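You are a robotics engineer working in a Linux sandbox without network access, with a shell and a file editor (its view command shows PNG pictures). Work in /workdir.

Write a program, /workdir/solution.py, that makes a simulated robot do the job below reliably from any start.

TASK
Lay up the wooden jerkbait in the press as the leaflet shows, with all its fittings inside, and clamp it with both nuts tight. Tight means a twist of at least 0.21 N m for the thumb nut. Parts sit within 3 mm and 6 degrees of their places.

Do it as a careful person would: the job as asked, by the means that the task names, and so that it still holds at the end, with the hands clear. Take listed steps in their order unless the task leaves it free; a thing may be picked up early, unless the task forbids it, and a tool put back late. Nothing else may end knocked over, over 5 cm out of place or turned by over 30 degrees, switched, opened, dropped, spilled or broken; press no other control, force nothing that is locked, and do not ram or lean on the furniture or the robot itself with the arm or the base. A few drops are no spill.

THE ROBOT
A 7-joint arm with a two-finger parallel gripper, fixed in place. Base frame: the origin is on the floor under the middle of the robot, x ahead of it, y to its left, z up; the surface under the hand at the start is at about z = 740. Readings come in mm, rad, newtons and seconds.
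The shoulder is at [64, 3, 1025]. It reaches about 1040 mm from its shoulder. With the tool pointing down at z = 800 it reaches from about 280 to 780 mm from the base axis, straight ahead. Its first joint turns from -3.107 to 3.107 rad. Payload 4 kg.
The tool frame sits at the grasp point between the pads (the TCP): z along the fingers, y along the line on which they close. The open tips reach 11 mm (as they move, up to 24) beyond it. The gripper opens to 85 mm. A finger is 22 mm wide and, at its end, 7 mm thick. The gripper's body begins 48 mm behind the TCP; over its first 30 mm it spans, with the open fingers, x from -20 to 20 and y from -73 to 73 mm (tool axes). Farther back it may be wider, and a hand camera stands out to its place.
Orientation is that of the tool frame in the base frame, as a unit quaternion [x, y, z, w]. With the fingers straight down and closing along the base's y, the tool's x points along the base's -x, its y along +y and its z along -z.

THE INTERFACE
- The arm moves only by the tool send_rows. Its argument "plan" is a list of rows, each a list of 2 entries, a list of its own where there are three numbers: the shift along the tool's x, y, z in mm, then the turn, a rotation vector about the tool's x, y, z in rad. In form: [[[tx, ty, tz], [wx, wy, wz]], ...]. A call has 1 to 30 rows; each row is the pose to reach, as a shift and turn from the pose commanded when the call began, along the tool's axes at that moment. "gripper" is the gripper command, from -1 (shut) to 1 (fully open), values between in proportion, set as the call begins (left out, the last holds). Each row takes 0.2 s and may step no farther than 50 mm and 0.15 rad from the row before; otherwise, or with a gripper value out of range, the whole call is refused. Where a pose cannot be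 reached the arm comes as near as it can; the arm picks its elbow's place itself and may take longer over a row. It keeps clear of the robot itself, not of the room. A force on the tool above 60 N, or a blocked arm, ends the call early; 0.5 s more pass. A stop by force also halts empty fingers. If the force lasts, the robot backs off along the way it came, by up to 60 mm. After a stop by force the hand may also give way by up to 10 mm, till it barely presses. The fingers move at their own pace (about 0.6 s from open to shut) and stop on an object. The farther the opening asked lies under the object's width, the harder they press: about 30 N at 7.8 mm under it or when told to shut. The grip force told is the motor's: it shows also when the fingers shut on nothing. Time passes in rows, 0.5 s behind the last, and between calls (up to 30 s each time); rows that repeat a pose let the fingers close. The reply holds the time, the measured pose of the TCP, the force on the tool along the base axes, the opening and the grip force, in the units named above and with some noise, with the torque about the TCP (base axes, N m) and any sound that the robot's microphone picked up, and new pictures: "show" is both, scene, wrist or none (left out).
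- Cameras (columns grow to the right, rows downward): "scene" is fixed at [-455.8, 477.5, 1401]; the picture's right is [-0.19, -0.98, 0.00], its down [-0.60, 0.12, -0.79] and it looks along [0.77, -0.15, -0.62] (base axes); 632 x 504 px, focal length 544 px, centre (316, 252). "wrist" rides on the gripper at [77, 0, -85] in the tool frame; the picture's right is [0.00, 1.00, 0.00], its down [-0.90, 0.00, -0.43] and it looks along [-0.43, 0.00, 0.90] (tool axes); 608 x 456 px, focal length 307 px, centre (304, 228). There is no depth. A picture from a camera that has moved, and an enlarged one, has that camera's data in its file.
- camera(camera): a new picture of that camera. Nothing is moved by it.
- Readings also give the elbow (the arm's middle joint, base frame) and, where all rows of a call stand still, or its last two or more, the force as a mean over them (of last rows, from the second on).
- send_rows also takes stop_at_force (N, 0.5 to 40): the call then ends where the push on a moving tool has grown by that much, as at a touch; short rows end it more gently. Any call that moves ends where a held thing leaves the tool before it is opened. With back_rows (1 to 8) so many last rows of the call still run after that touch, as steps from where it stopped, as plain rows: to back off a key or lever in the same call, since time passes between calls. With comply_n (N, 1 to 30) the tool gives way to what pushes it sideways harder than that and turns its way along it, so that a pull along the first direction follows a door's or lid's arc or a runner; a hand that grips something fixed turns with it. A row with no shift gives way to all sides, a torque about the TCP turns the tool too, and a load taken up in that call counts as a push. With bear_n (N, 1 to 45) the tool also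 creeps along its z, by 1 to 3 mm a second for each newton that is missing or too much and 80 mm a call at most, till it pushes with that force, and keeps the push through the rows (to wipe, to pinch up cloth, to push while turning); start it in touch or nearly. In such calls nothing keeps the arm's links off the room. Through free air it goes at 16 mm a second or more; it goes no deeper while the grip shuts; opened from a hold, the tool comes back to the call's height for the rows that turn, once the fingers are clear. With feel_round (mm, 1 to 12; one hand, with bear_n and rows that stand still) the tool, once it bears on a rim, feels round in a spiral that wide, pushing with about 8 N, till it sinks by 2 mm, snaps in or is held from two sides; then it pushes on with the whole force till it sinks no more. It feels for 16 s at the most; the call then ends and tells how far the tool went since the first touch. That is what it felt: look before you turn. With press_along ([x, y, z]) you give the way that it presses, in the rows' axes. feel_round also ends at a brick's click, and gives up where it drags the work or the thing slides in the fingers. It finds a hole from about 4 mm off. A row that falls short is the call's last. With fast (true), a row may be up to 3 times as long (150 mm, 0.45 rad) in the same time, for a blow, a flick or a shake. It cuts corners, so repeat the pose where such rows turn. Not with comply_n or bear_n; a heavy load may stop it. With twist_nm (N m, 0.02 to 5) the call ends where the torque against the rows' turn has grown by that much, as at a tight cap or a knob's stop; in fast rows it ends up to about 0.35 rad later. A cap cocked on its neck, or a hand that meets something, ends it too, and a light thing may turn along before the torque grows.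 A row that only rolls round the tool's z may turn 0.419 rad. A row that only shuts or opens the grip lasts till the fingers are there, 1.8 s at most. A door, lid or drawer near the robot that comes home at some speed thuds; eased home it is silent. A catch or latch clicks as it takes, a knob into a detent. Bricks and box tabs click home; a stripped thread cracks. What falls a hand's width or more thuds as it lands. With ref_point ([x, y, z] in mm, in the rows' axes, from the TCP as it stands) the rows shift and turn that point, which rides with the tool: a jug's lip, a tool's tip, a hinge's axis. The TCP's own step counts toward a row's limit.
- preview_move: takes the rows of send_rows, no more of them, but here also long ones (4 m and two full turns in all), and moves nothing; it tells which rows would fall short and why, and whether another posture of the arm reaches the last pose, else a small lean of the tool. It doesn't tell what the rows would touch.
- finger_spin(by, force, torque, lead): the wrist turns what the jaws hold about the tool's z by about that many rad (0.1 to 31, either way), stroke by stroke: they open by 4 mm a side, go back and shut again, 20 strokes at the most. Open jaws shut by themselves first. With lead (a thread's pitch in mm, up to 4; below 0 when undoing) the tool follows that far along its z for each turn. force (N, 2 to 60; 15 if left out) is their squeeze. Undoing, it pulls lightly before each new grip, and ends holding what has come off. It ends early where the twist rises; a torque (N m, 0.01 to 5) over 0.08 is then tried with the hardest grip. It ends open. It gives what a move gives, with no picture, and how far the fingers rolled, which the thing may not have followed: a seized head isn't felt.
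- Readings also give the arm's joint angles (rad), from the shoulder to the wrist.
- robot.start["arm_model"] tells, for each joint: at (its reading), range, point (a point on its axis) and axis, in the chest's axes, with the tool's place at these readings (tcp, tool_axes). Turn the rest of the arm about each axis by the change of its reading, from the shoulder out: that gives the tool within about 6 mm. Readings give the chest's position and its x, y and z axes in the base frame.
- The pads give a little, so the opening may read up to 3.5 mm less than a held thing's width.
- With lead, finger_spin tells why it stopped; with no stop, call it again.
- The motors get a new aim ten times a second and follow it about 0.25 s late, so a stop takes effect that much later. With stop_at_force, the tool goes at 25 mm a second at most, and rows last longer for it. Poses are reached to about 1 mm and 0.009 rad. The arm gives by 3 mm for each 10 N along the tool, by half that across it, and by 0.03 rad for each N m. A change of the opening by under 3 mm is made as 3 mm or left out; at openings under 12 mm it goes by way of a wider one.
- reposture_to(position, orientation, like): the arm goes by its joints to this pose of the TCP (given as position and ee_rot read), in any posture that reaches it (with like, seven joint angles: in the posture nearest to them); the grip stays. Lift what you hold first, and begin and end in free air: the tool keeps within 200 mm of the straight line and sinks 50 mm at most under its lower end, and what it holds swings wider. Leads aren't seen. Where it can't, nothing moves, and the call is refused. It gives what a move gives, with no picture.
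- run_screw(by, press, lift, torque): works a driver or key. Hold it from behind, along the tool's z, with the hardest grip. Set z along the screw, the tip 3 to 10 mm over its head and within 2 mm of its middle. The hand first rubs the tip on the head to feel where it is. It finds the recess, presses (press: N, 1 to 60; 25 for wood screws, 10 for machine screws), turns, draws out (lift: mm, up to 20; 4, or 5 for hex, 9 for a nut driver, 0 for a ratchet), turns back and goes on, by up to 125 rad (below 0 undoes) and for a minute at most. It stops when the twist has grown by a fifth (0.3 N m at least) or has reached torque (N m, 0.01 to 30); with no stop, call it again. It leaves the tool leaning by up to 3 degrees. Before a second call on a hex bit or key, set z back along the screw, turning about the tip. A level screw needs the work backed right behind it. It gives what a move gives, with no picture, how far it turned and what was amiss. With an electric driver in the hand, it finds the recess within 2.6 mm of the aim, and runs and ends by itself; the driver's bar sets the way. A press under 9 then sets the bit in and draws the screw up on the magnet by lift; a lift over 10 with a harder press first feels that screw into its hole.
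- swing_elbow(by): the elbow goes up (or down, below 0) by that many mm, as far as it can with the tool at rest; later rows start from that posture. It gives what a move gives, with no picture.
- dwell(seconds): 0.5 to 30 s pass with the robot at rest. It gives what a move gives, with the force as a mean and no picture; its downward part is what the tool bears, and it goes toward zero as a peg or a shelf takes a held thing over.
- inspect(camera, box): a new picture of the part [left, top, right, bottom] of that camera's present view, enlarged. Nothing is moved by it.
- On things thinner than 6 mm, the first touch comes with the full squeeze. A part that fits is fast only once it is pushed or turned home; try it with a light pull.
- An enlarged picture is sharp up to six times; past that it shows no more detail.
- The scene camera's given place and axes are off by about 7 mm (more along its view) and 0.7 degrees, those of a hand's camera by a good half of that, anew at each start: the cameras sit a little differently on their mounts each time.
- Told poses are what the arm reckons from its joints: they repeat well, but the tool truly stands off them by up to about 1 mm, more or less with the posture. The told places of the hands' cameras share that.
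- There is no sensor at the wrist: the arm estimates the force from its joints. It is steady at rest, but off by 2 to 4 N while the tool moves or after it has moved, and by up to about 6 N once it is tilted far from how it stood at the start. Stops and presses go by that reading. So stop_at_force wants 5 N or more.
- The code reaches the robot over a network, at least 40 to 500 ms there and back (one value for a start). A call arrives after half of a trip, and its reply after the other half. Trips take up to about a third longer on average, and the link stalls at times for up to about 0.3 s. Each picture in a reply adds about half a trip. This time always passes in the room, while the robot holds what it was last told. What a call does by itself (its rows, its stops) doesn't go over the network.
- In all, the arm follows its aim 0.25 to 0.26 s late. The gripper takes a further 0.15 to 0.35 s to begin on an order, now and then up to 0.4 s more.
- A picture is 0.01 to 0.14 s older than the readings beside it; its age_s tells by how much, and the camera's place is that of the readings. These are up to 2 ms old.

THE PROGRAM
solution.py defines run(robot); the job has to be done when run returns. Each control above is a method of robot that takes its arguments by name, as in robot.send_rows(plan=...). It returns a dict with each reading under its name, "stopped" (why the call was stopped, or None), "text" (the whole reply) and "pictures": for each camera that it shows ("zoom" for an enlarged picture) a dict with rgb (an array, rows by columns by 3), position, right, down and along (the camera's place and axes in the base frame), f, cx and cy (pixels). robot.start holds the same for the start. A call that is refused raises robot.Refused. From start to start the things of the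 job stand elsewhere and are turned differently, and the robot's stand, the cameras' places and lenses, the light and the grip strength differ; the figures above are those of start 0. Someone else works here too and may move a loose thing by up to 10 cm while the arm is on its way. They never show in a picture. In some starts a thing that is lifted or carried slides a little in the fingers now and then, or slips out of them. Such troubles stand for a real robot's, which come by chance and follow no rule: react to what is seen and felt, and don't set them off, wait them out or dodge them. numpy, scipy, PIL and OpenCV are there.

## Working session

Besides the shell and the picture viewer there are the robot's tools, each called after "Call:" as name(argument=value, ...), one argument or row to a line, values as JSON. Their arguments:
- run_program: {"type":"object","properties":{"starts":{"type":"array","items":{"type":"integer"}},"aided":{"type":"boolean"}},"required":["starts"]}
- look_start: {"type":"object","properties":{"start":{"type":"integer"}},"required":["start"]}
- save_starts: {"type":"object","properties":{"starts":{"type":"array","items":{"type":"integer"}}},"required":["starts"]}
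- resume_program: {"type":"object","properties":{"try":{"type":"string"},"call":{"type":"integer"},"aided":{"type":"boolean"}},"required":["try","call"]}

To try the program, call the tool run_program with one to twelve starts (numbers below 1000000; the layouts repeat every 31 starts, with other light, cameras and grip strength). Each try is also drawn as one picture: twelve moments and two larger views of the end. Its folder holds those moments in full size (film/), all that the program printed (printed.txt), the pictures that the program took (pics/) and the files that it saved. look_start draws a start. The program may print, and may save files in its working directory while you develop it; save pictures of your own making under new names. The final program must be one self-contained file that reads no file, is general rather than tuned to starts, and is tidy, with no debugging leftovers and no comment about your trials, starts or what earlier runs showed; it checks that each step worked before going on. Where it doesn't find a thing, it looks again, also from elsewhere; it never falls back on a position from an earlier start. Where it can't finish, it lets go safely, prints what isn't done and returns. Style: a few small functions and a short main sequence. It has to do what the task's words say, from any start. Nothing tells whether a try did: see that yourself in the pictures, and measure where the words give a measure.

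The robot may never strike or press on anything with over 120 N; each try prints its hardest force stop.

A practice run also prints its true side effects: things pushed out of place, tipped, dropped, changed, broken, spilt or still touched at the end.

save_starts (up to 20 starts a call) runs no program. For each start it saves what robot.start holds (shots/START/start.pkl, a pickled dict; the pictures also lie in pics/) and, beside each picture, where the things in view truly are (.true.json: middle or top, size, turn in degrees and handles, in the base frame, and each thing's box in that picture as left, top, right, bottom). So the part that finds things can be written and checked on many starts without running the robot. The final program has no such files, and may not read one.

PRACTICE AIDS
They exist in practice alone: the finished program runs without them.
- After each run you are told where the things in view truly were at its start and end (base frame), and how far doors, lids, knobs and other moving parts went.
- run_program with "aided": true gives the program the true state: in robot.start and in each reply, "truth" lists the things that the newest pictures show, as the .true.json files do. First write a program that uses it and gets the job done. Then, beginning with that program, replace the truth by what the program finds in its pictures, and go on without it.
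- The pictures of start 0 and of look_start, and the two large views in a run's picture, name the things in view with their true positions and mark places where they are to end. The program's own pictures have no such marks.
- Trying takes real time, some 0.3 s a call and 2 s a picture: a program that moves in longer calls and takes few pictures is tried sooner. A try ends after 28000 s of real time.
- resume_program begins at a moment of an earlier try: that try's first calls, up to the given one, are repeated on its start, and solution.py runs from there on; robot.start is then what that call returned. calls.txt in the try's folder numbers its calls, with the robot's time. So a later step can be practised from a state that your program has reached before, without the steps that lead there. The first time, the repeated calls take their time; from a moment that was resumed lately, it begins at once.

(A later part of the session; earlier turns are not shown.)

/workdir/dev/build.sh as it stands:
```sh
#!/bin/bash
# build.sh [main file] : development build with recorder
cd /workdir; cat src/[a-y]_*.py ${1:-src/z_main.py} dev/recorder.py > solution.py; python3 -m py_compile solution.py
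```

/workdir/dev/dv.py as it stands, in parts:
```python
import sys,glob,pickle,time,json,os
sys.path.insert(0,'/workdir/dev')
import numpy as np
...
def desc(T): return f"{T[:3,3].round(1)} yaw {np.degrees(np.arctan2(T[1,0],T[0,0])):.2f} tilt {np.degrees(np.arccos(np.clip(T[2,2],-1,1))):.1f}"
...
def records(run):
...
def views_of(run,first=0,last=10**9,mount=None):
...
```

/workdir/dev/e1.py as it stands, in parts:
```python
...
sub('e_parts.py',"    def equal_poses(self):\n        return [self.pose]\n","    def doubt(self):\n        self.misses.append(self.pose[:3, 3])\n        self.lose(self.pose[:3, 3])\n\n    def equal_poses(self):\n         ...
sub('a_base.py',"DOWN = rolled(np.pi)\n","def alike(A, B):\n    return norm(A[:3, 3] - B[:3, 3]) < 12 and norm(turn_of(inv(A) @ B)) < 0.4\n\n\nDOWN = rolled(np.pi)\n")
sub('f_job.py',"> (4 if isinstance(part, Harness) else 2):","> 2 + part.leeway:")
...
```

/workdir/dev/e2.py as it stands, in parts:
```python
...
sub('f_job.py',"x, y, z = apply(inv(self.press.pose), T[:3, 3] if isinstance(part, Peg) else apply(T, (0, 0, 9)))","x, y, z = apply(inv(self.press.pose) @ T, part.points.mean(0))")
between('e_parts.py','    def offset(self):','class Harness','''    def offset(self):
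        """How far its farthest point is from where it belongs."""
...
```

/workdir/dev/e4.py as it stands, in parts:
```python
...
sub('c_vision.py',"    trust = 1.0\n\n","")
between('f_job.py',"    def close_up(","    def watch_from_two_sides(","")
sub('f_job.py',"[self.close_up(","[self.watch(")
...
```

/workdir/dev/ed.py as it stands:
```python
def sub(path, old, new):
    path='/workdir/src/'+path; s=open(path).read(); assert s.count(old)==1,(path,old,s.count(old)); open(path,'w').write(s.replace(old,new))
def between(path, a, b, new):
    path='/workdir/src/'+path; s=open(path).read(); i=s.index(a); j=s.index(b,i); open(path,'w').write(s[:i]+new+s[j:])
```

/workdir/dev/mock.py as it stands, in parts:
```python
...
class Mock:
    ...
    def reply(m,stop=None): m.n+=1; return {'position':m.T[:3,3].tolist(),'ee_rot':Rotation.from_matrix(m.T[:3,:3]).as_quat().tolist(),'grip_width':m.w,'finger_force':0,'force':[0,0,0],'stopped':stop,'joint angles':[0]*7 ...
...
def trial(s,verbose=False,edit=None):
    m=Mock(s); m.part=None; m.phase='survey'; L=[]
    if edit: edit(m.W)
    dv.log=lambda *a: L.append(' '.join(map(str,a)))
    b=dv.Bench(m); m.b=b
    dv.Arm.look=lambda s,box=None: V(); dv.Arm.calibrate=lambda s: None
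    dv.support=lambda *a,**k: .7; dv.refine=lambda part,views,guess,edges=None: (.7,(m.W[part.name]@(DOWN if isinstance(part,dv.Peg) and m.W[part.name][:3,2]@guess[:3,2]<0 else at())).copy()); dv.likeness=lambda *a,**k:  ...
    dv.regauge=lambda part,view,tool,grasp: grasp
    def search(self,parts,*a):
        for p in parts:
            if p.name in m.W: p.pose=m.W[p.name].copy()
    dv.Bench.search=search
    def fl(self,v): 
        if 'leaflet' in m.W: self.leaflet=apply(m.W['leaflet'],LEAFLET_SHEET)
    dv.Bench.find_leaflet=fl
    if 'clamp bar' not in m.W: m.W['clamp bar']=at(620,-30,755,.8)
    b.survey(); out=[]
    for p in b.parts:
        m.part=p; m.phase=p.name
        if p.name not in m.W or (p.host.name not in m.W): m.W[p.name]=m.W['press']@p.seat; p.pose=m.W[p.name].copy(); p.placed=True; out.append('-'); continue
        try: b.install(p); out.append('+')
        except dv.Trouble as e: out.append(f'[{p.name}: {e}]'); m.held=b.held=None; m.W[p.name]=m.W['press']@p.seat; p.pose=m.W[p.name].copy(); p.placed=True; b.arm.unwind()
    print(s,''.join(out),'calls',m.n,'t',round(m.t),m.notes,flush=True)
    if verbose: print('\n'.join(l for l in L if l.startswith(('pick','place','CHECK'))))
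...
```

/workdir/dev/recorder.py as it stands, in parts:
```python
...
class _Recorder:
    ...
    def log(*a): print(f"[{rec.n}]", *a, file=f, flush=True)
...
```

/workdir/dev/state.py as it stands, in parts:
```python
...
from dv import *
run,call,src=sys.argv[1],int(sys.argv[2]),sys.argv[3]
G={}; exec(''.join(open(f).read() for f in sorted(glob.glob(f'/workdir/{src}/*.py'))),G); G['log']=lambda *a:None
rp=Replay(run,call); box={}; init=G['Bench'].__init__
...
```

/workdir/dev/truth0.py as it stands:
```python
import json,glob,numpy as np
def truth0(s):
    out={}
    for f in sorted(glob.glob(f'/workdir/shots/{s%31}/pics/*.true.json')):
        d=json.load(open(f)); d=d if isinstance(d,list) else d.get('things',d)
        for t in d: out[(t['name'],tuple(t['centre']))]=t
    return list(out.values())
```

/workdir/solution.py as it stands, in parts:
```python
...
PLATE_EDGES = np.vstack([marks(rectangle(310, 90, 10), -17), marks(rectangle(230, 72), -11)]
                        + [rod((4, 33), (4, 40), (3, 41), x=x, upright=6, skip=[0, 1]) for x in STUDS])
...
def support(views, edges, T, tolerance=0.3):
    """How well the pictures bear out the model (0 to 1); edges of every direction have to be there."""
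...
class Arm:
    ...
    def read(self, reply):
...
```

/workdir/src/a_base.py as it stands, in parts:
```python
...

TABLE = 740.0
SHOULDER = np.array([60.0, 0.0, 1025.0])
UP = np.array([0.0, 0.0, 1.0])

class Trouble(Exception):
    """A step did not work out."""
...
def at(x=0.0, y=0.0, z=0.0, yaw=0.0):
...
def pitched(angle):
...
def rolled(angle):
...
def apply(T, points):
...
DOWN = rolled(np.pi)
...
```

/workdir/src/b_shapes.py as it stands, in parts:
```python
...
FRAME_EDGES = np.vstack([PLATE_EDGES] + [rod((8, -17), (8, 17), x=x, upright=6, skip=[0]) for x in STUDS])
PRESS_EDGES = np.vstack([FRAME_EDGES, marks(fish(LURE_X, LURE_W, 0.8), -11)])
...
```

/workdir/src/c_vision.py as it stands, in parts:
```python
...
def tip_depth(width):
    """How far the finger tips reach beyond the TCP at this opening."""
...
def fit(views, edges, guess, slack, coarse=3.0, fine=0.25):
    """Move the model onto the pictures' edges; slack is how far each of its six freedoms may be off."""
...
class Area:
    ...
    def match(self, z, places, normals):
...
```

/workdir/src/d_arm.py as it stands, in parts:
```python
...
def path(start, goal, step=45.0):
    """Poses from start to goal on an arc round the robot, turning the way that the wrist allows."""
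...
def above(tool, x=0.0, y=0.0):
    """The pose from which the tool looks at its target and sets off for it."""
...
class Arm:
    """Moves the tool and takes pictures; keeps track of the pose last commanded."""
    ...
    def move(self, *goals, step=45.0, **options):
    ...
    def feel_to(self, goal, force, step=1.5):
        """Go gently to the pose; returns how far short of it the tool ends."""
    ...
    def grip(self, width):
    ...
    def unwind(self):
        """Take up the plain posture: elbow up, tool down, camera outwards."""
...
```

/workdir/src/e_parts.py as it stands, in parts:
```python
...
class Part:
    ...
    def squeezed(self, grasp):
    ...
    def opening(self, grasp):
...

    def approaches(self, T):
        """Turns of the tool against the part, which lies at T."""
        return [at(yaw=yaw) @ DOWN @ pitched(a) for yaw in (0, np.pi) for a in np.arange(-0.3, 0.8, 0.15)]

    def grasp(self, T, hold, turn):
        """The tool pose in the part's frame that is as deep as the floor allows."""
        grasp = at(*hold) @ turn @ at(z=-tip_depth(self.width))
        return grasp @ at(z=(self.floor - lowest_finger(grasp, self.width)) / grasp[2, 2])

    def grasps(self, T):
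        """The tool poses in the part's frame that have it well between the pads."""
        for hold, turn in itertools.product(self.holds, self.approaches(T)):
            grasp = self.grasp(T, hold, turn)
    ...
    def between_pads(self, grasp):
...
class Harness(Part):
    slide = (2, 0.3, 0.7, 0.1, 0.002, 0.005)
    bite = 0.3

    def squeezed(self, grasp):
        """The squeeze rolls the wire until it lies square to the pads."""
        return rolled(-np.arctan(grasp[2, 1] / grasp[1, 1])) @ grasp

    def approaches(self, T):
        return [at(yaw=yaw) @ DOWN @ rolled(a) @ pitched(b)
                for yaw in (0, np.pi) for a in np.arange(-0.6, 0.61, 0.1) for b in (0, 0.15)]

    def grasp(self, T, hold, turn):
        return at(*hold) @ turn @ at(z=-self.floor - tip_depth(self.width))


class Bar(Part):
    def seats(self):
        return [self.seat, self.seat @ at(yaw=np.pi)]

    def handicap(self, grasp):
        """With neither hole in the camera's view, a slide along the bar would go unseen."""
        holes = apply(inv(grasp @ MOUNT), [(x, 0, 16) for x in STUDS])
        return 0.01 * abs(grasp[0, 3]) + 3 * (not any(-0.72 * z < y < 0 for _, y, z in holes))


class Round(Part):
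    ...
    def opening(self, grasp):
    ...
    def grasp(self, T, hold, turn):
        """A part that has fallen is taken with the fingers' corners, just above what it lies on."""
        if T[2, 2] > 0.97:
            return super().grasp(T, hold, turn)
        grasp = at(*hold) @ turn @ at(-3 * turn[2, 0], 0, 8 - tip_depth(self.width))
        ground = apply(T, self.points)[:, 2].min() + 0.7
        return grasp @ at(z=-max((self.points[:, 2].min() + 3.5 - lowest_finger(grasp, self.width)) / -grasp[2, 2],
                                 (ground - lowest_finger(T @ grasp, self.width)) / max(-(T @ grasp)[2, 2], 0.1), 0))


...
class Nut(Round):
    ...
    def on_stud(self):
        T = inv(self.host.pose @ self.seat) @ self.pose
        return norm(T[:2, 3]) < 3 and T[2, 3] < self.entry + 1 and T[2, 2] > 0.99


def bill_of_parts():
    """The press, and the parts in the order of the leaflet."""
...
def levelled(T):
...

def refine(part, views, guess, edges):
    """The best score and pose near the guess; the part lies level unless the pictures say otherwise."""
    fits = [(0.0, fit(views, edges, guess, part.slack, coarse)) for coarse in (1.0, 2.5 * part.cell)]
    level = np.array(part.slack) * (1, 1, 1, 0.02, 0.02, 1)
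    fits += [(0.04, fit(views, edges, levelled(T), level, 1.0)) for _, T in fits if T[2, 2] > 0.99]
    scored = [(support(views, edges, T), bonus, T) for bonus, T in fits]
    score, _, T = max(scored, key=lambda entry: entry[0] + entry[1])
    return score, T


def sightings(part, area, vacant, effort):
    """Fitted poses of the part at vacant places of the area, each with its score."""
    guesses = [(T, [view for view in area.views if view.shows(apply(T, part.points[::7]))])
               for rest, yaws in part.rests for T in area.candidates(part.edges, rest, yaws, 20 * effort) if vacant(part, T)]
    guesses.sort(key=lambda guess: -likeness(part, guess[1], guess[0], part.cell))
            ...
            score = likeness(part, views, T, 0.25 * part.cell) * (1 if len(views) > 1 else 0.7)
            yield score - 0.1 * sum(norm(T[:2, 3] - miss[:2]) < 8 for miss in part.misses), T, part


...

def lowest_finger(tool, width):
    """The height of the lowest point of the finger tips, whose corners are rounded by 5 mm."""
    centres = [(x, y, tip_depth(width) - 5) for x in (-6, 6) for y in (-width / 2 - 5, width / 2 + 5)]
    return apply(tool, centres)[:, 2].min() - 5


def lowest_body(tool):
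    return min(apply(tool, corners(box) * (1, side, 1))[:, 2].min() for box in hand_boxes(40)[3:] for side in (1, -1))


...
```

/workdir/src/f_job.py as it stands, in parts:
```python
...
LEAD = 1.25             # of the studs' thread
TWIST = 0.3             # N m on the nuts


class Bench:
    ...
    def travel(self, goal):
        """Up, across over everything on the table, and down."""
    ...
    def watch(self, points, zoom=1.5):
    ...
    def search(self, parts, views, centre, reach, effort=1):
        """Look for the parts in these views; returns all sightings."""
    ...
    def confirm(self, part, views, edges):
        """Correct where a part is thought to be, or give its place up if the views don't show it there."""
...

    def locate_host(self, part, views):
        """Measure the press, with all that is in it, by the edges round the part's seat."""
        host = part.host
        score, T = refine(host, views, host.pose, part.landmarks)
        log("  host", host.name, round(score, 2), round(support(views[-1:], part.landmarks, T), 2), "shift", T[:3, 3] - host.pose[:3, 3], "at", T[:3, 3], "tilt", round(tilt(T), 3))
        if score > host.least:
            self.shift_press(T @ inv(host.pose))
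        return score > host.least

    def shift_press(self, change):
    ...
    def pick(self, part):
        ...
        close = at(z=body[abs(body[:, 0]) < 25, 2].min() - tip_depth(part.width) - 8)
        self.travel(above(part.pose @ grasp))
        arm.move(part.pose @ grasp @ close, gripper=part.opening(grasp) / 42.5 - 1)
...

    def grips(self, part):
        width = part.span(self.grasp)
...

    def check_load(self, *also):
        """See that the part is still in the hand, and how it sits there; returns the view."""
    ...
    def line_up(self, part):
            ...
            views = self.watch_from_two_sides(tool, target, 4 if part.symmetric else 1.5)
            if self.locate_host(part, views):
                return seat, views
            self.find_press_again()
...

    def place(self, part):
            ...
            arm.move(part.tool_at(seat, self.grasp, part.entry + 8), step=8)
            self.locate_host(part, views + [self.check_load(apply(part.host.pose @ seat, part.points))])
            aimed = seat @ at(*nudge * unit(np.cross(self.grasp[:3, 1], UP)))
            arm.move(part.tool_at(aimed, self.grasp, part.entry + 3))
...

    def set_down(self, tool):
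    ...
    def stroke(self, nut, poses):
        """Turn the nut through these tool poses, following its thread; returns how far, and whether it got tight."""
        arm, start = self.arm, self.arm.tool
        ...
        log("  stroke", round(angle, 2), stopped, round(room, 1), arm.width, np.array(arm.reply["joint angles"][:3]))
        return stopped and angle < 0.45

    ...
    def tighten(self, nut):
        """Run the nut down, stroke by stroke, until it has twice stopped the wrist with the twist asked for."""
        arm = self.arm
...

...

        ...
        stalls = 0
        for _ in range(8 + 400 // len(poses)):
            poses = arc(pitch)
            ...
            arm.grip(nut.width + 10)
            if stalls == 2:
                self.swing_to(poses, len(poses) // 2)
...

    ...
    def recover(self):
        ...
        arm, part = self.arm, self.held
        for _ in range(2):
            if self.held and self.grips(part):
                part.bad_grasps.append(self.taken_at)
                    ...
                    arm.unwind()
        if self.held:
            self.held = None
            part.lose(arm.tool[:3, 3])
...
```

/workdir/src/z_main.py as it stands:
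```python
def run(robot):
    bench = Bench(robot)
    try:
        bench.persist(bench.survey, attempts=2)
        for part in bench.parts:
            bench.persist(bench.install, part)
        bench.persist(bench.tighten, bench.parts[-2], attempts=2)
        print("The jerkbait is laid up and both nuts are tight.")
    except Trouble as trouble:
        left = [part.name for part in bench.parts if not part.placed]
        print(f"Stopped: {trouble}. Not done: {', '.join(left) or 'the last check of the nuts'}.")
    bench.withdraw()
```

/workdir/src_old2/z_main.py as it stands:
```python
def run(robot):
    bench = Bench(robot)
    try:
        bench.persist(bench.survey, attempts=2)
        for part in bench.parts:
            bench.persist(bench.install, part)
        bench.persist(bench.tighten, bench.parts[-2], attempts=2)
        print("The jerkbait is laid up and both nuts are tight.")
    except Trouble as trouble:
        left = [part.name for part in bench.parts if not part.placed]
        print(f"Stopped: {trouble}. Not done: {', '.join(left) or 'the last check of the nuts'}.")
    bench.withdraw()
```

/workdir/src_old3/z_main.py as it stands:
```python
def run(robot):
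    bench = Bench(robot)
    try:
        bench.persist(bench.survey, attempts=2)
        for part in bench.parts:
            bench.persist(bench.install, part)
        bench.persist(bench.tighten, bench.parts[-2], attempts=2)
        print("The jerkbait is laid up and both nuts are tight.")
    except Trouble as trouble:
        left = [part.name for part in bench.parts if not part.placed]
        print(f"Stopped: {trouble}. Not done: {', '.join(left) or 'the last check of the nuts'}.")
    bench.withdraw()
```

Call:
resume_program(
  try="021_start43",
  call=537,
  aided=true,
)

```text
start 43: the program ran to its end; ended at 1272 s after 315 calls; force stops 0; side effects: none; picture: runs/022_start43/film.png
truly, at the start (base frame, mm): glue press middle [404.0, 362.0, 777.0], turned 82.0 degrees; grooved lure half middle [145.0, 490.0, 757.0], turned -45.0 degrees; wire harness middle [254.0, 598.0, 762.0], turned -45.0 degrees; large lead weight middle [552.0, 182.0, 759.0], turned -158.0 degrees; medium lead weight middle [642.0, 173.0, 759.0], turned 105.0 degrees; small lead weight middle [654.0, 128.0, 759.0], turned 156.0 degrees; red rattle middle [728.0, 188.0, 759.0], turned -152.0 degrees; beech dowel middle [688.0, 106.0, 759.0], turned -106.0 degrees; beech dowel middle [533.0, 162.0, 759.0], turned 160.0 degrees; plain lure half middle [202.0, 547.0, 757.0], turned -45.0 degrees; clamp bar middle [716.0, 47.0, 763.0], turned 41.0 degrees; thumb nut middle [671.0, 209.0, 757.0], turned -81.0 degrees; thumb nut middle [738.0, 134.0, 757.0], turned -137.0 degrees; jerkbait board middle [206.0, 550.0, 750.0], turned -45.0 degrees
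truly, at the end (base frame, mm): glue press middle [403.0, 362.0, 777.0], turned 82.0 degrees; wire harness middle [419.0, 361.0, 770.0], turned 82.0 degrees; plain lure half middle [402.0, 362.0, 780.0], turned 82.0 degrees; clamp bar middle [402.0, 363.0, 797.0], turned 82.0 degrees; thumb nut middle [422.0, 496.0, 813.0], turned -139.0 degrees; jerkbait leaflet middle [625.0, 590.0, 873.0], turned -45.0 degrees; jerkbait board middle [206.0, 550.0, 750.0], turned -45.0 degrees
rest .5 -0.011 sd 0.014 3s -0.013 sd 0.005 rows -0.010 sd 0.006
0 2.3 False at stop  pushed 0.044 sd 0.009 open -0.090 sd 0.007 23.8 ([813.0, 816.0], [-83.0, -111.0])
1 2.3 False at stop  pushed 0.036 sd 0.009 open -0.141 sd 0.014 23.8 ([813.0, 815.0], [-83.0, 108.0])
2 0.55 True at stop -0.202 sd 0.009 pushed -0.010 sd 0.010 open -0.024 sd 0.009 24.0 ([813.0, 815.0], [-83.0, 68.0])
3 2.3 False at stop  pushed -0.036 sd 0.010 open -0.050 sd 0.005 23.5 ([813.0, 815.0], [-83.0, -72.0])
4 2.3 False at stop  pushed 0.035 sd 0.009 open 0.048 sd 0.010 23.6 ([813.0, 814.0], [-83.0, 146.0])
5 2.3 False at stop  pushed -0.145 sd 0.012 open -0.101 sd 0.008 23.4 ([813.0, 814.0], [-83.0, 5.0])
6 2.29 False at stop  pushed 0.086 sd 0.112 open -0.148 sd 0.008 23.9 ([813.0, 813.0], [-83.0, -129.0])
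7 0.11 True at stop -0.043 sd 0.107 pushed 0.099 sd 0.076 open -0.119 sd 0.008 23.3 ([813.0, 813.0], [-83.0, -136.0])
8 0.25 True at stop 0.270 sd 0.120 pushed -0.007 sd 0.089 open -0.115 sd 0.007 23.8 ([813.0, 813.0], [-83.0, -137.0])
9 0.23 True at stop -0.092 sd 0.127 pushed 0.054 sd 0.092 open -0.229 sd 0.009 24.0 ([813.0, 813.0], [-83.0, -138.0])
10 0.26 True at stop -0.262 sd 0.082 pushed 0.099 sd 0.093 open -0.144 sd 0.009 23.8 ([813.0, 813.0], [-83.0, -138.0])
11 0.26 True at stop -0.017 sd 0.131 pushed 0.170 sd 0.065 open 0.010 sd 0.007 23.6 ([813.0, 813.0], [-83.0, -139.0])
calls 315 cpu 2
```

```bash
cd /workdir && cat > /tmp/m.py <<'EOF'
def run(robot):
    robot.start = dict(robot.dwell(seconds=0.5), pictures={"wrist": None})
    arm = Arm(robot); base = arm.aim
    def tr():
        r = robot.camera(camera="wrist")
        return [(t["centre"], t["yaw"], t["tilt"]) for t in r["truth"] if "harness" in t["name"]]
    for dz in (0, -1.0, -2.0, -3.0, 0.7):
        arm.grip(14); arm.move(at(z=8) @ base); arm.move(at(z=dz) @ base, step=2)
        f = arm.reply["force"], arm.tool[2, 3]
        arm.grip(0); w = arm.width, arm.reply["finger_force"], arm.reply["force"], arm.tool[2, 3]
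        try: arm.move(at(z=15) @ base, step=5)
        except Trouble as e: print(e)
        print(dz, f, w, "lifted", arm.width, tr())
        arm.move(at(z=2) @ base, step=5)
EOF
dev/build.sh /tmp/m.py
```

```text
(no output)
```

Call:
resume_program(
  try="021_start81",
  call=194,
  aided=true,
)

```text
start 81: the program ran to its end; ended at 264 s after 36 calls; force stops 0; side effects: none; picture: runs/023_start81/film.png
truly, at the start (base frame, mm): glue press middle [381.0, 325.0, 777.0], turned 146.0 degrees; grooved lure half middle [81.0, 479.0, 757.0], turned -47.0 degrees; wire harness middle [193.0, 582.0, 762.0], turned -47.0 degrees; large lead weight middle [492.0, 133.0, 759.0], turned 57.0 degrees; medium lead weight middle [639.0, 197.0, 759.0], turned 175.0 degrees; small lead weight middle [615.0, 124.0, 759.0], turned -62.0 degrees; red rattle middle [570.0, 186.0, 759.0], turned -105.0 degrees; beech dowel middle [739.0, 116.0, 759.0], turned -39.0 degrees; beech dowel middle [572.0, -17.0, 758.0], turned -82.0 degrees; plain lure half middle [139.0, 533.0, 757.0], turned -47.0 degrees; clamp bar middle [680.0, 23.0, 763.0], turned 40.0 degrees; thumb nut middle [601.0, 226.0, 757.0], turned -6.0 degrees; thumb nut middle [683.0, 155.0, 757.0], turned 41.0 degrees; jerkbait leaflet middle [658.0, 490.0, 873.0], turned -43.0 degrees; weights board middle [622.0, 92.0, 747.0], turned -50.0 degrees
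truly, at the end (base frame, mm): glue press middle [381.0, 325.0, 777.0], turned 146.0 degrees; grooved lure half middle [381.0, 324.0, 763.0], turned 147.0 degrees; wire harness middle [264.0, 545.0, 750.0], turned -100.0 degrees; large lead weight middle [492.0, 133.0, 759.0], turned 57.0 degrees; medium lead weight middle [639.0, 197.0, 759.0], turned 175.0 degrees; small lead weight middle [615.0, 124.0, 759.0], turned -62.0 degrees; red rattle middle [570.0, 186.0, 759.0], turned -105.0 degrees; beech dowel middle [572.0, -17.0, 758.0], turned -82.0 degrees; plain lure half middle [154.0, 532.0, 757.0], turned -47.0 degrees; clamp bar middle [680.0, 23.0, 763.0], turned 40.0 degrees; thumb nut middle [601.0, 226.0, 757.0], turned -6.0 degrees; thumb nut middle [683.0, 155.0, 757.0], turned 41.0 degrees; jerkbait board middle [157.0, 535.0, 750.0], turned -47.0 degrees; jerkbait leaflet middle [658.0, 490.0, 873.0], turned -43.0 degrees
stopped in row 3: the held thing left the tool; the commanded pose is now the measured one
0 ([-1.0, 1.1, 1.0], np.float64(773.6)) (0.0, 28.3, [-0.7, 1.6, 3.1], np.float64(774.9)) lifted 0.0 [([264.0, 547.0, 750.0], -100.0, 0)]
stopped in row 3: the held thing left the tool; the commanded pose is now the measured one
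-1.0 ([0.1, 0.7, 2.3], np.float64(773.4)) (0.0, 28.7, [0.3, 0.4, 4.7], np.float64(774.8)) lifted 0.0 [([265.0, 546.0, 750.0], -100.0, 0)]
stopped in row 4: the held thing left the tool; the commanded pose is now the measured one
-2.0 ([-1.4, -0.4, 4.2], np.float64(773.4)) (0.0, 28.8, [-1.3, 0.1, 6.0], np.float64(774.9)) lifted 0.0 [([265.0, 546.0, 750.0], -100.0, 0)]
stopped in row 4: the held thing left the tool; the commanded pose is now the measured one
-3.0 ([-0.9, -1.0, 4.7], np.float64(773.2)) (0.0, 29.0, [-0.6, 0.2, 6.5], np.float64(774.4)) lifted 0.0 [([265.0, 545.0, 750.0], -100.0, 0)]
stopped in row 3: the held thing left the tool; the commanded pose is now the measured one
0.7 ([-0.3, 0.5, -0.3], np.float64(774.4)) (0.0, 28.8, [-0.6, 0.1, 1.9], np.float64(774.8)) lifted 0.0 [([264.0, 545.0, 750.0], -100.0, 0)]
calls 36 cpu 1
```

```bash
cd /workdir && python3 - <<'EOF'
import glob,re,numpy as np
free=[];tight=[]
for f in sorted(glob.glob('runs/0[12][78]_*/log.txt')+glob.glob('runs/021_*/log.txt')):
    seqs=[];cur=[]
    for l in open(f):
        m=re.search(r'stroke (\S+) (True|False) (\S+)',l)
        if m: cur.append((float(m[1]),m[2]=='True',float(m[3])))
    s=''.join(('.' if not st else f'[{a:.2f}@{r:.1f}]') for a,st,r in cur)
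    print(f.split('/')[1][4:],re.sub(r'\.{4,}',lambda m:f'({len(m[0])})',s))
EOF
cat > /tmp/m.py <<'EOF'
def run(robot):
    robot.start = dict(robot.dwell(seconds=0.5), pictures={"wrist": None})
    arm = Arm(robot); base = arm.aim
    def tr():
        r = robot.camera(camera="wrist")
        return [(t["centre"][2], t["tilt"]) for t in r["truth"] if "harness" in t["name"]]
    tip = at(z=24)
    for name, turn, dz, w in [("gentle", at(), 0, 1.0), ("gentle2", at(), -2, 1.5), ("press15", at(), -6, 0), ("press25", at(), -10, 0), ("press25 gentle", at(), -10, 1),
                              ("pitch", pitched(0.4), 1, 0), ("pitch press", pitched(0.4), -4, 0), ("roll", rolled(0.25), -2, 0), ("roll-", rolled(-0.25), -2, 0)]:
        b = base @ tip @ turn @ inv(tip)
        arm.grip(14); arm.move(at(z=10) @ b); arm.move(at(z=dz) @ b, step=2)
        f = arm.reply["force"][2], round(float(arm.tool[2, 3]), 1)
        arm.grip(w); w = arm.width, arm.reply["finger_force"], arm.reply["force"][2], round(float(arm.tool[2, 3]), 1)
        e = ""
        try: arm.move(at(z=15) @ b, step=3)
        except Trouble: e = "left"
        print(name, f, w, "lifted", arm.width, e, tr())
        arm.move(at(z=4) @ b, step=5)
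EOF
dev/build.sh /tmp/m.py
```

```text
start35 (13)[1.69@3.8][1.68@3.5](6)[1.65@1.1]...[0.11@0.0][0.12@0.0](15)[1.93@0.0][0.10@0.0][0.17@0.0][0.10@0.0][0.35@0.0]
start36 
start40 (4)[1.91@6.1](6)[1.41@2.7](4)[2.30@0.4][0.13@0.0][0.52@0.0][0.09@0.0][0.55@0.0][0.04@0.0][0.02@0.0](9)[2.17@3.0](5)[2.26@0.0][0.38@0.0][0.41@0.0][0.65@0.0][0.77@0.0][0.02@0.0][0.02@0.0]
start44 ...[1.30@5.3][0.76@5.1].[2.31@4.4]...[0.79@2.5].[0.88@1.8](5)[0.36@0.0][0.24@0.0][0.92@6.5]..[0.12@6.3](12)[2.27@0.3][0.11@0.0][0.12@0.0][0.17@0.0][0.25@0.0]
start49 (7)[0.64@4.3]...[1.30@2.6](5)[0.22@0.0][0.26@0.0](5)[0.38@5.3](10)[1.27@0.2][0.12@0.0][0.30@0.0][0.39@0.0][0.40@0.0]
start50 
start51 (15)[1.45@0.0][0.15@0.0][0.16@0.0](15)[1.39@0.0][0.03@0.0][0.32@0.0][0.17@0.0][0.23@0.0]
start58 (15)[2.01@0.3][0.49@0.0][0.07@0.0][0.54@0.0][0.05@0.0][0.01@0.0](15)[1.90@0.0][0.33@0.0][0.34@0.0][0.05@0.0][0.03@0.0]
start32 (13)[0.96@0.9]..[0.44@0.0][0.07@0.0](8)[2.19@4.7](6)[1.64@1.2][0.70@0.9][0.06@0.8][0.05@0.8][0.51@0.0][0.68@0.0][0.02@0.0][0.01@0.0]
start34 ...[0.86@6.5].[1.09@5.8](10)[1.57@0.6][0.53@0.3][0.02@0.2][0.01@0.2]...[0.84@7.1][0.57@7.0](12)[0.42@0.8][1.61@0.8][0.01@0.4][0.01@0.4][0.01@0.0][0.04@0.0]
start36 (15)[1.51@1.1][0.07@0.8][0.06@0.8](15)[1.45@0.0][0.29@0.0][0.40@0.0][0.07@0.0][0.10@0.0]
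start37 .[2.44@6.1](6)[0.45@2.6](7)[1.29@0.0][0.02@0.0][0.02@0.0](15)[1.38@0.3][0.20@0.0][0.03@0.0][0.00@0.0][0.01@0.0]
start38 (8)[0.87@3.2](5)[0.30@0.5]..[0.85@0.0][0.11@0.0][0.14@0.0].[0.32@7.0](8)[1.14@3.0](6)[0.93@0.0][0.48@0.0][0.20@0.0][0.08@0.0][0.19@0.0][0.24@0.0]
start39 (15)[1.95@0.0][0.39@0.0][0.39@0.0](15)[1.53@1.3][0.26@0.9][0.31@0.9][0.11@0.0][0.33@0.0]
start41 (15)[1.76@0.0][0.23@0.0][0.28@0.0](14)[2.39@1.0][1.51@0.5][0.12@0.2][0.22@0.2][0.31@0.0][0.35@0.0]
start42 (15)[0.48@0.0][0.84@0.0][0.21@0.0][0.08@0.0](7)[0.88@3.8][1.50@3.6][1.23@3.3][0.93@3.1]..[2.09@1.9]..[0.49@0.5][0.27@0.4].[1.87@0.0][0.06@0.0][0.22@0.0][0.03@0.0][0.01@0.0]
start49 (15)[1.59@2.0][0.10@1.6][0.16@1.6](15)[1.77@0.6][0.36@0.2][0.37@0.1][0.19@0.0][0.23@0.0]
start50 
start43 (12)[1.47@0.8]..[1.29@0.0][1.45@0.0][0.02@0.0][0.61@0.0][0.03@0.0][0.34@0.0](5)[0.66@4.5](4)[0.41@2.3][0.32@2.2][0.02@0.0][0.07@0.0]
start46 
start47 (5)[2.36@5.1]...[0.08@3.1]...[0.72@1.6].[1.09@0.9]..[0.88@0.0][0.05@0.0][0.07@0.0](8)[0.37@2.8](4)[0.69@0.7]...[2.47@0.0][0.19@0.0][0.19@0.0][0.08@0.0][0.10@0.0]
start48 (11)[1.74@1.4](4)[0.03@0.0][0.01@0.0](15)[1.56@0.0][0.03@0.0][0.02@0.0][0.04@0.0][0.05@0.0]
start52 .[1.69@6.1].[0.26@5.3](12)[0.21@0.0][1.38@0.0][0.57@0.0][0.09@0.0][0.11@0.0].
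start53 (11)[0.59@1.4](4)[1.37@0.0][1.43@0.0][1.23@0.0][0.47@0.0][0.48@0.0][0.42@0.0][0.43@0.0][0.44@6.0](6)[0.25@3.7](9)[0.37@0.0][0.08@0.0][0.42@0.0][0.43@0.0]
start54 (15)[1.63@0.5][0.15@0.2][0.20@0.2](15)[1.58@0.0][0.04@0.0][0.06@0.0][0.23@0.0][0.30@0.0]
start55 (15)[1.60@0.7][0.03@0.4][0.04@0.4]..[0.31@5.9](13)[1.15@0.0][0.13@0.0][0.07@0.0][0.03@0.0][0.04@0.0]
start56 (15)[1.44@0.0][0.05@0.0][0.07@0.0]...[1.03@5.2].[0.79@4.4][1.23@4.3].[1.83@3.5]...[2.22@1.7](4)[2.10@0.0][0.04@0.0][0.04@0.0][0.06@0.0][0.07@0.0]
start81 
```

Call:
resume_program(
  try="021_start81",
  call=194,
  aided=true,
)

```text
start 81: the program ran to its end; ended at 307 s after 64 calls; force stops 0; side effects: none; picture: runs/024_start81/film.png
truly, at the start (base frame, mm): glue press middle [381.0, 325.0, 777.0], turned 146.0 degrees; grooved lure half middle [81.0, 479.0, 757.0], turned -47.0 degrees; wire harness middle [193.0, 582.0, 762.0], turned -47.0 degrees; large lead weight middle [492.0, 133.0, 759.0], turned 57.0 degrees; medium lead weight middle [639.0, 197.0, 759.0], turned 175.0 degrees; small lead weight middle [615.0, 124.0, 759.0], turned -62.0 degrees; red rattle middle [570.0, 186.0, 759.0], turned -105.0 degrees; beech dowel middle [739.0, 116.0, 759.0], turned -39.0 degrees; beech dowel middle [572.0, -17.0, 758.0], turned -82.0 degrees; plain lure half middle [139.0, 533.0, 757.0], turned -47.0 degrees; clamp bar middle [680.0, 23.0, 763.0], turned 40.0 degrees; thumb nut middle [601.0, 226.0, 757.0], turned -6.0 degrees; thumb nut middle [683.0, 155.0, 757.0], turned 41.0 degrees; jerkbait leaflet middle [658.0, 490.0, 873.0], turned -43.0 degrees; weights board middle [622.0, 92.0, 747.0], turned -50.0 degrees
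truly, at the end (base frame, mm): glue press middle [381.0, 325.0, 777.0], turned 146.0 degrees; grooved lure half middle [381.0, 324.0, 763.0], turned 147.0 degrees; wire harness middle [268.0, 545.0, 750.0], turned -103.0 degrees; large lead weight middle [492.0, 133.0, 759.0], turned 57.0 degrees; medium lead weight middle [639.0, 197.0, 759.0], turned 175.0 degrees; small lead weight middle [615.0, 124.0, 759.0], turned -62.0 degrees; red rattle middle [570.0, 186.0, 759.0], turned -105.0 degrees; beech dowel middle [572.0, -17.0, 758.0], turned -82.0 degrees; plain lure half middle [155.0, 534.0, 757.0], turned -46.0 degrees; clamp bar middle [680.0, 23.0, 763.0], turned 40.0 degrees; thumb nut middle [601.0, 226.0, 757.0], turned -6.0 degrees; thumb nut middle [683.0, 155.0, 757.0], turned 41.0 degrees; jerkbait board middle [159.0, 537.0, 750.0], turned -46.0 degrees; jerkbait leaflet middle [658.0, 490.0, 873.0], turned -43.0 degrees
gentle (1.0, 773.3) (0.0, 29.0, 3.2, 774.9) lifted 0.0 left [(750.0, 0)]
gentle2 (4.1, 773.4) (0.0, 28.5, 5.5, 774.6) lifted 0.0 left [(750.0, 0)]
press15 (11.1, 773.3) (0.0, 28.9, 11.9, 774.4) lifted 0.0 left [(750.0, 0)]
press25 (17.2, 773.2) (0.0, 29.1, 16.6, 774.3) lifted 0.0 left [(750.0, 0)]
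press25 gentle (18.2, 773.4) (3.2, 4.3, 15.5, 773.2) lifted 0.0 left [(750.0, 0)]
pitch (6.1, 775.7) (1.9, 31.5, 6.1, 775.6) lifted 1.9  [(757.0, 0)]
pitch press (13.0, 775.6) (1.9, 32.1, 12.0, 775.4) lifted 1.9  [(752.0, 0)]
roll (6.1, 774.8) (0.0, 30.5, 3.9, 773.5) lifted 0.0  [(750.0, 0)]
roll- (6.8, 775.2) (0.0, 28.8, 5.6, 773.6) lifted 0.0 left [(750.0, 0)]
calls 64 cpu 1
```

```bash
cd /workdir
cat > /tmp/e5.py <<'EOF'
import sys; sys.path.insert(0,'/workdir/dev')
from ed import *
sub('e_parts.py','return norm(T[:2, 3]) < 3 and T[2, 3] < self.entry + 1 and T[2, 2] > 0.99','return norm(T[:2, 3]) < 4 and T[2, 3] < self.entry + 5 and T[2, 2] > 0.98')
between('e_parts.py','def lowest_finger','def lowest_body','''def lowest_finger(tool, width):
    """The height of the lowest corner of the finger tips."""
    return apply(tool, [(x, y, tip_depth(width)) for x in (-11, 11) for y in (-width / 2 - 5, width / 2 + 5)])[:, 2].min()


''')
sub('e_parts.py','ground = apply(T, self.points)[:, 2].min() + 0.7','ground = apply(T, self.points)[:, 2].min() - 0.3')
sub('e_parts.py','self.points[:, 2].min() + 3.5 - lowest','self.points[:, 2].min() + 2.5 - lowest')
sub('e_parts.py','    bite = 0.3\n','    bite = -1.5\n')
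between('e_parts.py','''    def approaches(self, T):
        return [at(yaw=yaw) @ DOWN @ rolled(a)''','class Bar','''    def approaches(self, T):
        on_stands = abs(T[2, 3] - TABLE - 22) < 4 and not self.bad_grasps
        return [at(yaw=yaw) @ DOWN @ rolled(a) @ pitched(b) for yaw in (0, np.pi)
                for a in np.arange(-0.6, 0.61, 0.1) for b in ((0, 0.15) if on_stands else (-0.4, 0.4))]

    def grasp(self, T, hold, turn):
        """Where the wire lies flat, only the corners of the pads get down beside it."""
        x, depth = (8.5 * np.sign(turn[2, 0]), 1.7) if abs(turn[2, 0]) > 0.25 else (0, -self.floor)
        return at(*hold) @ turn @ at(x, 0, depth - tip_depth(self.width))


''')
sub('e_parts.py','0.1 * sum(norm(T[:2, 3] - miss[:2]) < 8 for miss in part.misses)','0.1 * min(sum(norm(T[:2, 3] - miss[:2]) < 8 for miss in part.misses), 3)')
between('e_parts.py','def refine(','    scored = ','''def refine(part, views, guess, edges, slack=None):
    """The best score and pose near the guess; the part lies level unless the pictures say otherwise."""
    slack = np.array(slack or part.slack)
    fits = [(0.0, fit(views, edges, guess, slack, coarse)) for coarse in (1.0, 2.5 * part.cell)]
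    fits += [(0.04, fit(views, edges, levelled(T), slack * (1, 1, 1, 0.02, 0.02, 1), 1.0)) for _, T in fits if T[2, 2] > 0.99]
''')
sub('f_job.py','''        score, T = refine(host, views, host.pose, part.landmarks)
''','''        score, T = refine(host, views, host.pose, part.landmarks, slack=(8, 8, 0.5, 0.01, 0.01, 0.1))
''')
sub('f_job.py','''        if score > host.least:
            self.shift_press(T @ inv(host.pose))
        return score > host.least
''','''        seen = score > host.least and abs(T[2, 3] - FACE) < 5
        if seen:
            self.shift_press(T @ inv(host.pose))
        return seen
''')
sub('a_base.py','TABLE = 740.0\n','TABLE = 740.0\nFACE = TABLE + 32       # the height of the lure\'s joint in the press\n')
between('f_job.py','        self.travel(above(part.pose @ grasp))','    def grips','''        arm.grip(part.opening(grasp))
        self.travel(above(part.pose @ grasp))
        tool = part.pose @ grasp
        if arm.feel_to(tool @ close, 12, 10) < 3:
            self.confirm(part, views + [self.watch(apply(part.pose, part.points))], part.edges)
            tool = part.pose @ grasp
            arm.move(tool @ close)
            arm.feel_to(tool, 8, 3)
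        self.grasp, self.taken_at = part.squeezed(inv(part.pose) @ arm.tool), arm.aim
        if not (part.between_pads(self.grasp) and self.take(part)):
            part.bad_grasps.append(tool)
            raise Trouble(f"I get no hold of the {part.name}")
        if self.clear_spot is None:
            self.clear_spot = apply(part.pose, (0, 0, -17))
        arm.move(above(tool), step=25)

    def take(self, part):
        """Shut the fingers and lift a little; True if the part comes along freely."""
        arm = self.arm
        self.grasp[:3, 3] -= self.grasp[:3, 1] * (self.grasp[:3, 3] @ self.grasp[:3, 1])
        arm.grip(0)
        log("  width", arm.width, arm.reply["finger_force"])
        if self.grips(part) and not arm.move(at(z=15) @ arm.aim, step=5, stop_at_force=15):
            self.held = part
        return self.held is part

''')
between('f_job.py','''        for _ in range(2):
            if self.held and self.grips(part):''','''        if self.held:
            self.held = None''','''        for again in (False, True):
            if self.held and self.grips(part):
                part.bad_grasps.append(self.taken_at)
                if again:
                    arm.unwind()
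                with contextlib.suppress(Trouble):
                    self.set_down(self.taken_at)
''')
sub('f_job.py','return stopped and angle < 0.45','return stopped and angle < 0.8')
sub('f_job.py','returns how far, and whether it got tight."""','True if the twist soon stopped the wrist."""')
sub('f_job.py','until it has twice stopped the wrist with the twist asked for."""','until it has stopped the wrist several times running."""')
sub('f_job.py','for _ in range(8 + 400 // len(poses)):','for _ in range(25 + 400 // len(poses)):')
sub('f_job.py','if stalls == 2:','if stalls == STALLS:')
sub('f_job.py','TWIST = 0.3             # N m on the nuts\n','TWIST = 0.3             # N m on the nuts\nSTALLS = 5              # the twist is read with noise: it has to be felt so many times running\n')
EOF
python3 /tmp/e5.py; cd dev; python3 mounts.py 021 >/dev/null; python3 - <<'EOF'
from dv import *
press,parts=bill_of_parts()
V=views_of('021_start46',77,80); g=at(449.79,365.93,772.52,np.radians(-137))
for sl in (None,(8,8,.5,.01,.01,.1)):
    s,T=refine(press,V,g,press.edges,sl); print(round(s,2),desc(T))
EOF
python3 mock.py 3 12
```

```text
0.45 [450.  366.2 782.4] yaw -136.94 tilt 0.0
0.43 [448.8 365.4 772.7] yaw -136.90 tilt 0.0Traceback (most recent call last):
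  File "/workdir/dev/mock.py", line 86, in <module>
    for s in [int(a) for a in sys.argv[1:] if a!='v'] or range(31): trial(s,'v' in sys.argv)
                                                                    ~~~~~^^^^^^^^^^^^^^^^^^^
  File "/workdir/dev/mock.py", line 81, in trial
    try: b.install(p); out.append('+')
         ~~~~~~~~~^^^
  File "lure", line 1302, in install
  File "lure", line 1161, in place
  File "lure", line 1153, in line_up
  File "lure", line 1036, in locate_host
TypeError: trial.<locals>.<lambda>() got an unexpected keyword argument 'slack'
```

```bash
cd /workdir/dev && sed -i 's/dv.refine=lambda part,views,guess,edges=None:/dv.refine=lambda part,views,guess,edges=None,slack=None:/' mock.py && python3 - <<'EOF'
from dv import *
import re
press,parts=bill_of_parts()
for d in sorted(glob.glob('/workdir/runs/021_*')):
    run=os.path.basename(d); L=[l for l in open(d+'/log.txt') if 'host press' in l][:3]
    st,R=records(run); tr=[t for r in R[40:110] if isinstance(r[2],dict) for t in r[2].get('truth') or [] if 'press' in t['name']][-1]
    g=at(*tr['centre'][:2],772,np.radians(tr['yaw'])); out=[]
    for l in (L[0],L[2]):
        c=int(re.match(r'\[(\d+)',l)[1]); V=views_of(run,c-2,c)
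        for e in (PRESS_EDGES,FRAME_EDGES):
            s,T=refine(press,V,g,e,(8,8,.5,.01,.01,.1)); out.append(f'{s:.2f} {(inv(g)@T)[:3,3].round(1)}')
    print(run[4:],' | '.join(out))
EOF
python3 mock.py 3 12
```

```text
start43 0.32 [-0.5  1.6  0.3] | 0.28 [1.4 1.4 0.2] | 0.47 [-0.9  1.3  0.3] | 0.69 [-0.9  1.3  0.3]
start46 0.34 [-0.6  0.6  0.5] | 0.28 [-3.4  0.4  0.8] | 0.43 [0.6 0.3 0.6] | 0.60 [0.6 0.1 0.7]
start47 0.36 [-1.   0.3  0.5] | 0.28 [0.2 0.1 0.9] | 0.49 [-2.  -0.4  1.1] | 0.67 [-2.  -0.5  1.1]
start48 0.29 [-0.4 -0.3  0.5] | 0.26 [ 1.6 -0.5  0.3] | 0.48 [-0.5 -0.4  0.3] | 0.60 [-0.6 -0.6  0.5]
start52 0.33 [ 0.2 -0.2  1.2] | 0.30 [-1.4 -0.4  1. ] | 0.48 [1.  0.1 1.1] | 0.72 [1.  0.1 1. ]
start53 0.36 [1.3 0.3 1.1] | 0.28 [0.6 0.2 1.1] | 0.49 [1.7 0.3 0.5] | 0.58 [ 1.7 -0.1  0.6]
start54 0.39 [ 2.2 -0.1  0.6] | 0.33 [ 3.9 -0.1  0.2] | 0.51 [0.8 0.5 0.9] | 0.68 [0.8 0.5 0.9]
start55 0.36 [-0.2  0.1  0.9] | 0.29 [-1.2  0.   0.7] | 0.46 [-0.4  0.8  1.3] | 0.70 [-0.4  0.8  1.3]
start56 0.29 [-0.6  0.4  0.7] | 0.30 [3.7 0.2 1. ] | 0.45 [ 0.2 -0.2  1. ] | 0.60 [ 0.2 -0.3  1.1]
start81 0.36 [-0.4  0.6  0.9] | 0.25 [-1.9  0.4  1.2] | 0.46 [0.1 0.4 1.2] | 0.72 [0.1 0.4 1.1]
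3 ++++++++++++ calls 438 t 876 {}
12 ++++++++++++ calls 438 t 875 {}
```

```bash
cd /workdir && cp -r src src_tmp && rm -rf src_021 && mkdir src_021 && python3 - <<'EOF'
s=open('/workdir/solution.py').read()
EOF
rm -rf src_tmp; ls runs/021_start81; cat > /tmp/e6.py <<'EOF'
import sys; sys.path.insert(0,'/workdir/dev')
from ed import *
sub('f_job.py','''    def locate_host(self, part, views):
        """Measure the press, with all that is in it, by the edges round the part's seat."""
        host = part.host
        score, T = refine(host, views, host.pose, part.landmarks, slack''','''    def locate(self, host, views, edges):
        """Measure the press, with all that is in it, by these edges of the press or the grooved half."""
        score, T = refine(host, views, host.pose, edges, slack''')
sub('f_job.py','round(support(views[-1:], part.landmarks, T), 2)','round(support(views[-1:], edges, T), 2)')
sub('f_job.py','if self.locate_host(part, views):','if self.locate(part.host, views, part.landmarks):')
sub('f_job.py','''            self.locate_host(part, views + [self.check_load(apply(part.host.pose @ seat, part.points))])
''','''            view = self.check_load(apply(part.host.pose @ seat, part.points))
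            self.locate(part.host, views + [view], part.landmarks)
''')
sub('f_job.py','        self.locate_host(part, views)\n','        self.locate(part.host, views, PLATE_EDGES if part.host is self.press else part.landmarks)\n')
EOF
python3 /tmp/e6.py
```

```text
calls.txt
film
film.png
log.txt
mount.pkl
pics
printed.txt
rec.pkl
solution.py
```

```bash
cd /workdir && rmdir src_021; python3 - <<'EOF'
s=open('/workdir/dev/state.py').read()
s=s.replace("run,call,src=sys.argv[1],int(sys.argv[2]),sys.argv[3]","run,call=sys.argv[1],int(sys.argv[2])")
s=s.replace("''.join(open(f).read() for f in sorted(glob.glob(f'/workdir/{src}/*.py')))","open(f'/workdir/runs/{run}/solution.py').read().split('# ---- development recorder')[0]")
open('/workdir/dev/state.py','w').write(s)
EOF
cat > dev/res.sh <<'EOF'
#!/bin/bash
# res.sh run call count : build a program that goes on from this call
cd /workdir/dev; [ -f state_$1_$2.pkl ] || python3 state.py $1 $2 >/dev/null
(echo "NAME, COUNT = \"$1_$2\", $3"; cat m_resume.py) > /tmp/m.py; ./build.sh /tmp/m.py
EOF
chmod +x dev/res.sh; dev/res.sh 021_start81 110 7
```

```text
(no output)
```

Call:
resume_program(
  try="021_start81",
  call=110,
  aided=true,
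)

```text
start 81: the program ran to its end; ended at 753 s after 621 calls; force stops 0; side effects: none; picture: runs/025_start81/film.png
truly, at the start (base frame, mm): glue press middle [381.0, 325.0, 777.0], turned 146.0 degrees; grooved lure half middle [81.0, 479.0, 757.0], turned -47.0 degrees; wire harness middle [193.0, 582.0, 762.0], turned -47.0 degrees; large lead weight middle [492.0, 133.0, 759.0], turned 57.0 degrees; medium lead weight middle [639.0, 197.0, 759.0], turned 175.0 degrees; small lead weight middle [615.0, 124.0, 759.0], turned -62.0 degrees; red rattle middle [570.0, 186.0, 759.0], turned -105.0 degrees; beech dowel middle [739.0, 116.0, 759.0], turned -39.0 degrees; beech dowel middle [572.0, -17.0, 758.0], turned -82.0 degrees; plain lure half middle [139.0, 533.0, 757.0], turned -47.0 degrees; clamp bar middle [680.0, 23.0, 763.0], turned 40.0 degrees; thumb nut middle [601.0, 226.0, 757.0], turned -6.0 degrees; thumb nut middle [683.0, 155.0, 757.0], turned 41.0 degrees; jerkbait leaflet middle [658.0, 490.0, 873.0], turned -43.0 degrees; weights board middle [622.0, 92.0, 747.0], turned -50.0 degrees
truly, at the end (base frame, mm): glue press middle [381.0, 325.0, 777.0], turned 146.0 degrees; grooved lure half middle [381.0, 325.0, 763.0], turned 146.0 degrees; wire harness middle [391.0, 339.0, 770.0], turned 147.0 degrees; large lead weight middle [399.0, 329.0, 774.0], turned 83.0 degrees; medium lead weight middle [427.0, 310.0, 774.0], turned -114.0 degrees; small lead weight middle [377.0, 342.0, 774.0], turned -79.0 degrees; red rattle middle [380.0, 309.0, 774.0], turned -94.0 degrees; beech dowel middle [418.0, 286.0, 774.0], turned 48.0 degrees; beech dowel middle [346.0, 337.0, 776.0], turned -32.0 degrees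; plain lure half middle [139.0, 533.0, 757.0], turned -47.0 degrees; clamp bar middle [680.0, 23.0, 763.0], turned 40.0 degrees; thumb nut middle [601.0, 226.0, 757.0], turned -6.0 degrees; thumb nut middle [683.0, 155.0, 757.0], turned 41.0 degrees; jerkbait board middle [143.0, 536.0, 750.0], turned -47.0 degrees
Traceback (most recent call last):
  File "solution.py", line 1298, in install
    self.pick(part)
    ~~~~~~~~~^^^^^^
  File "solution.py", line 1100, in pick
    self.confirm(part, views, part.edges)
    ~~~~~~~~~~~~^^^^^^^^^^^^^^^^^^^^^^^^^
  File "solution.py", line 1030, in confirm
    raise Trouble(f"the {part.name} is not where I expected it")
<run_path>.Trouble: the tail dowel is not where I expected it
calls 621 cpu 84
```

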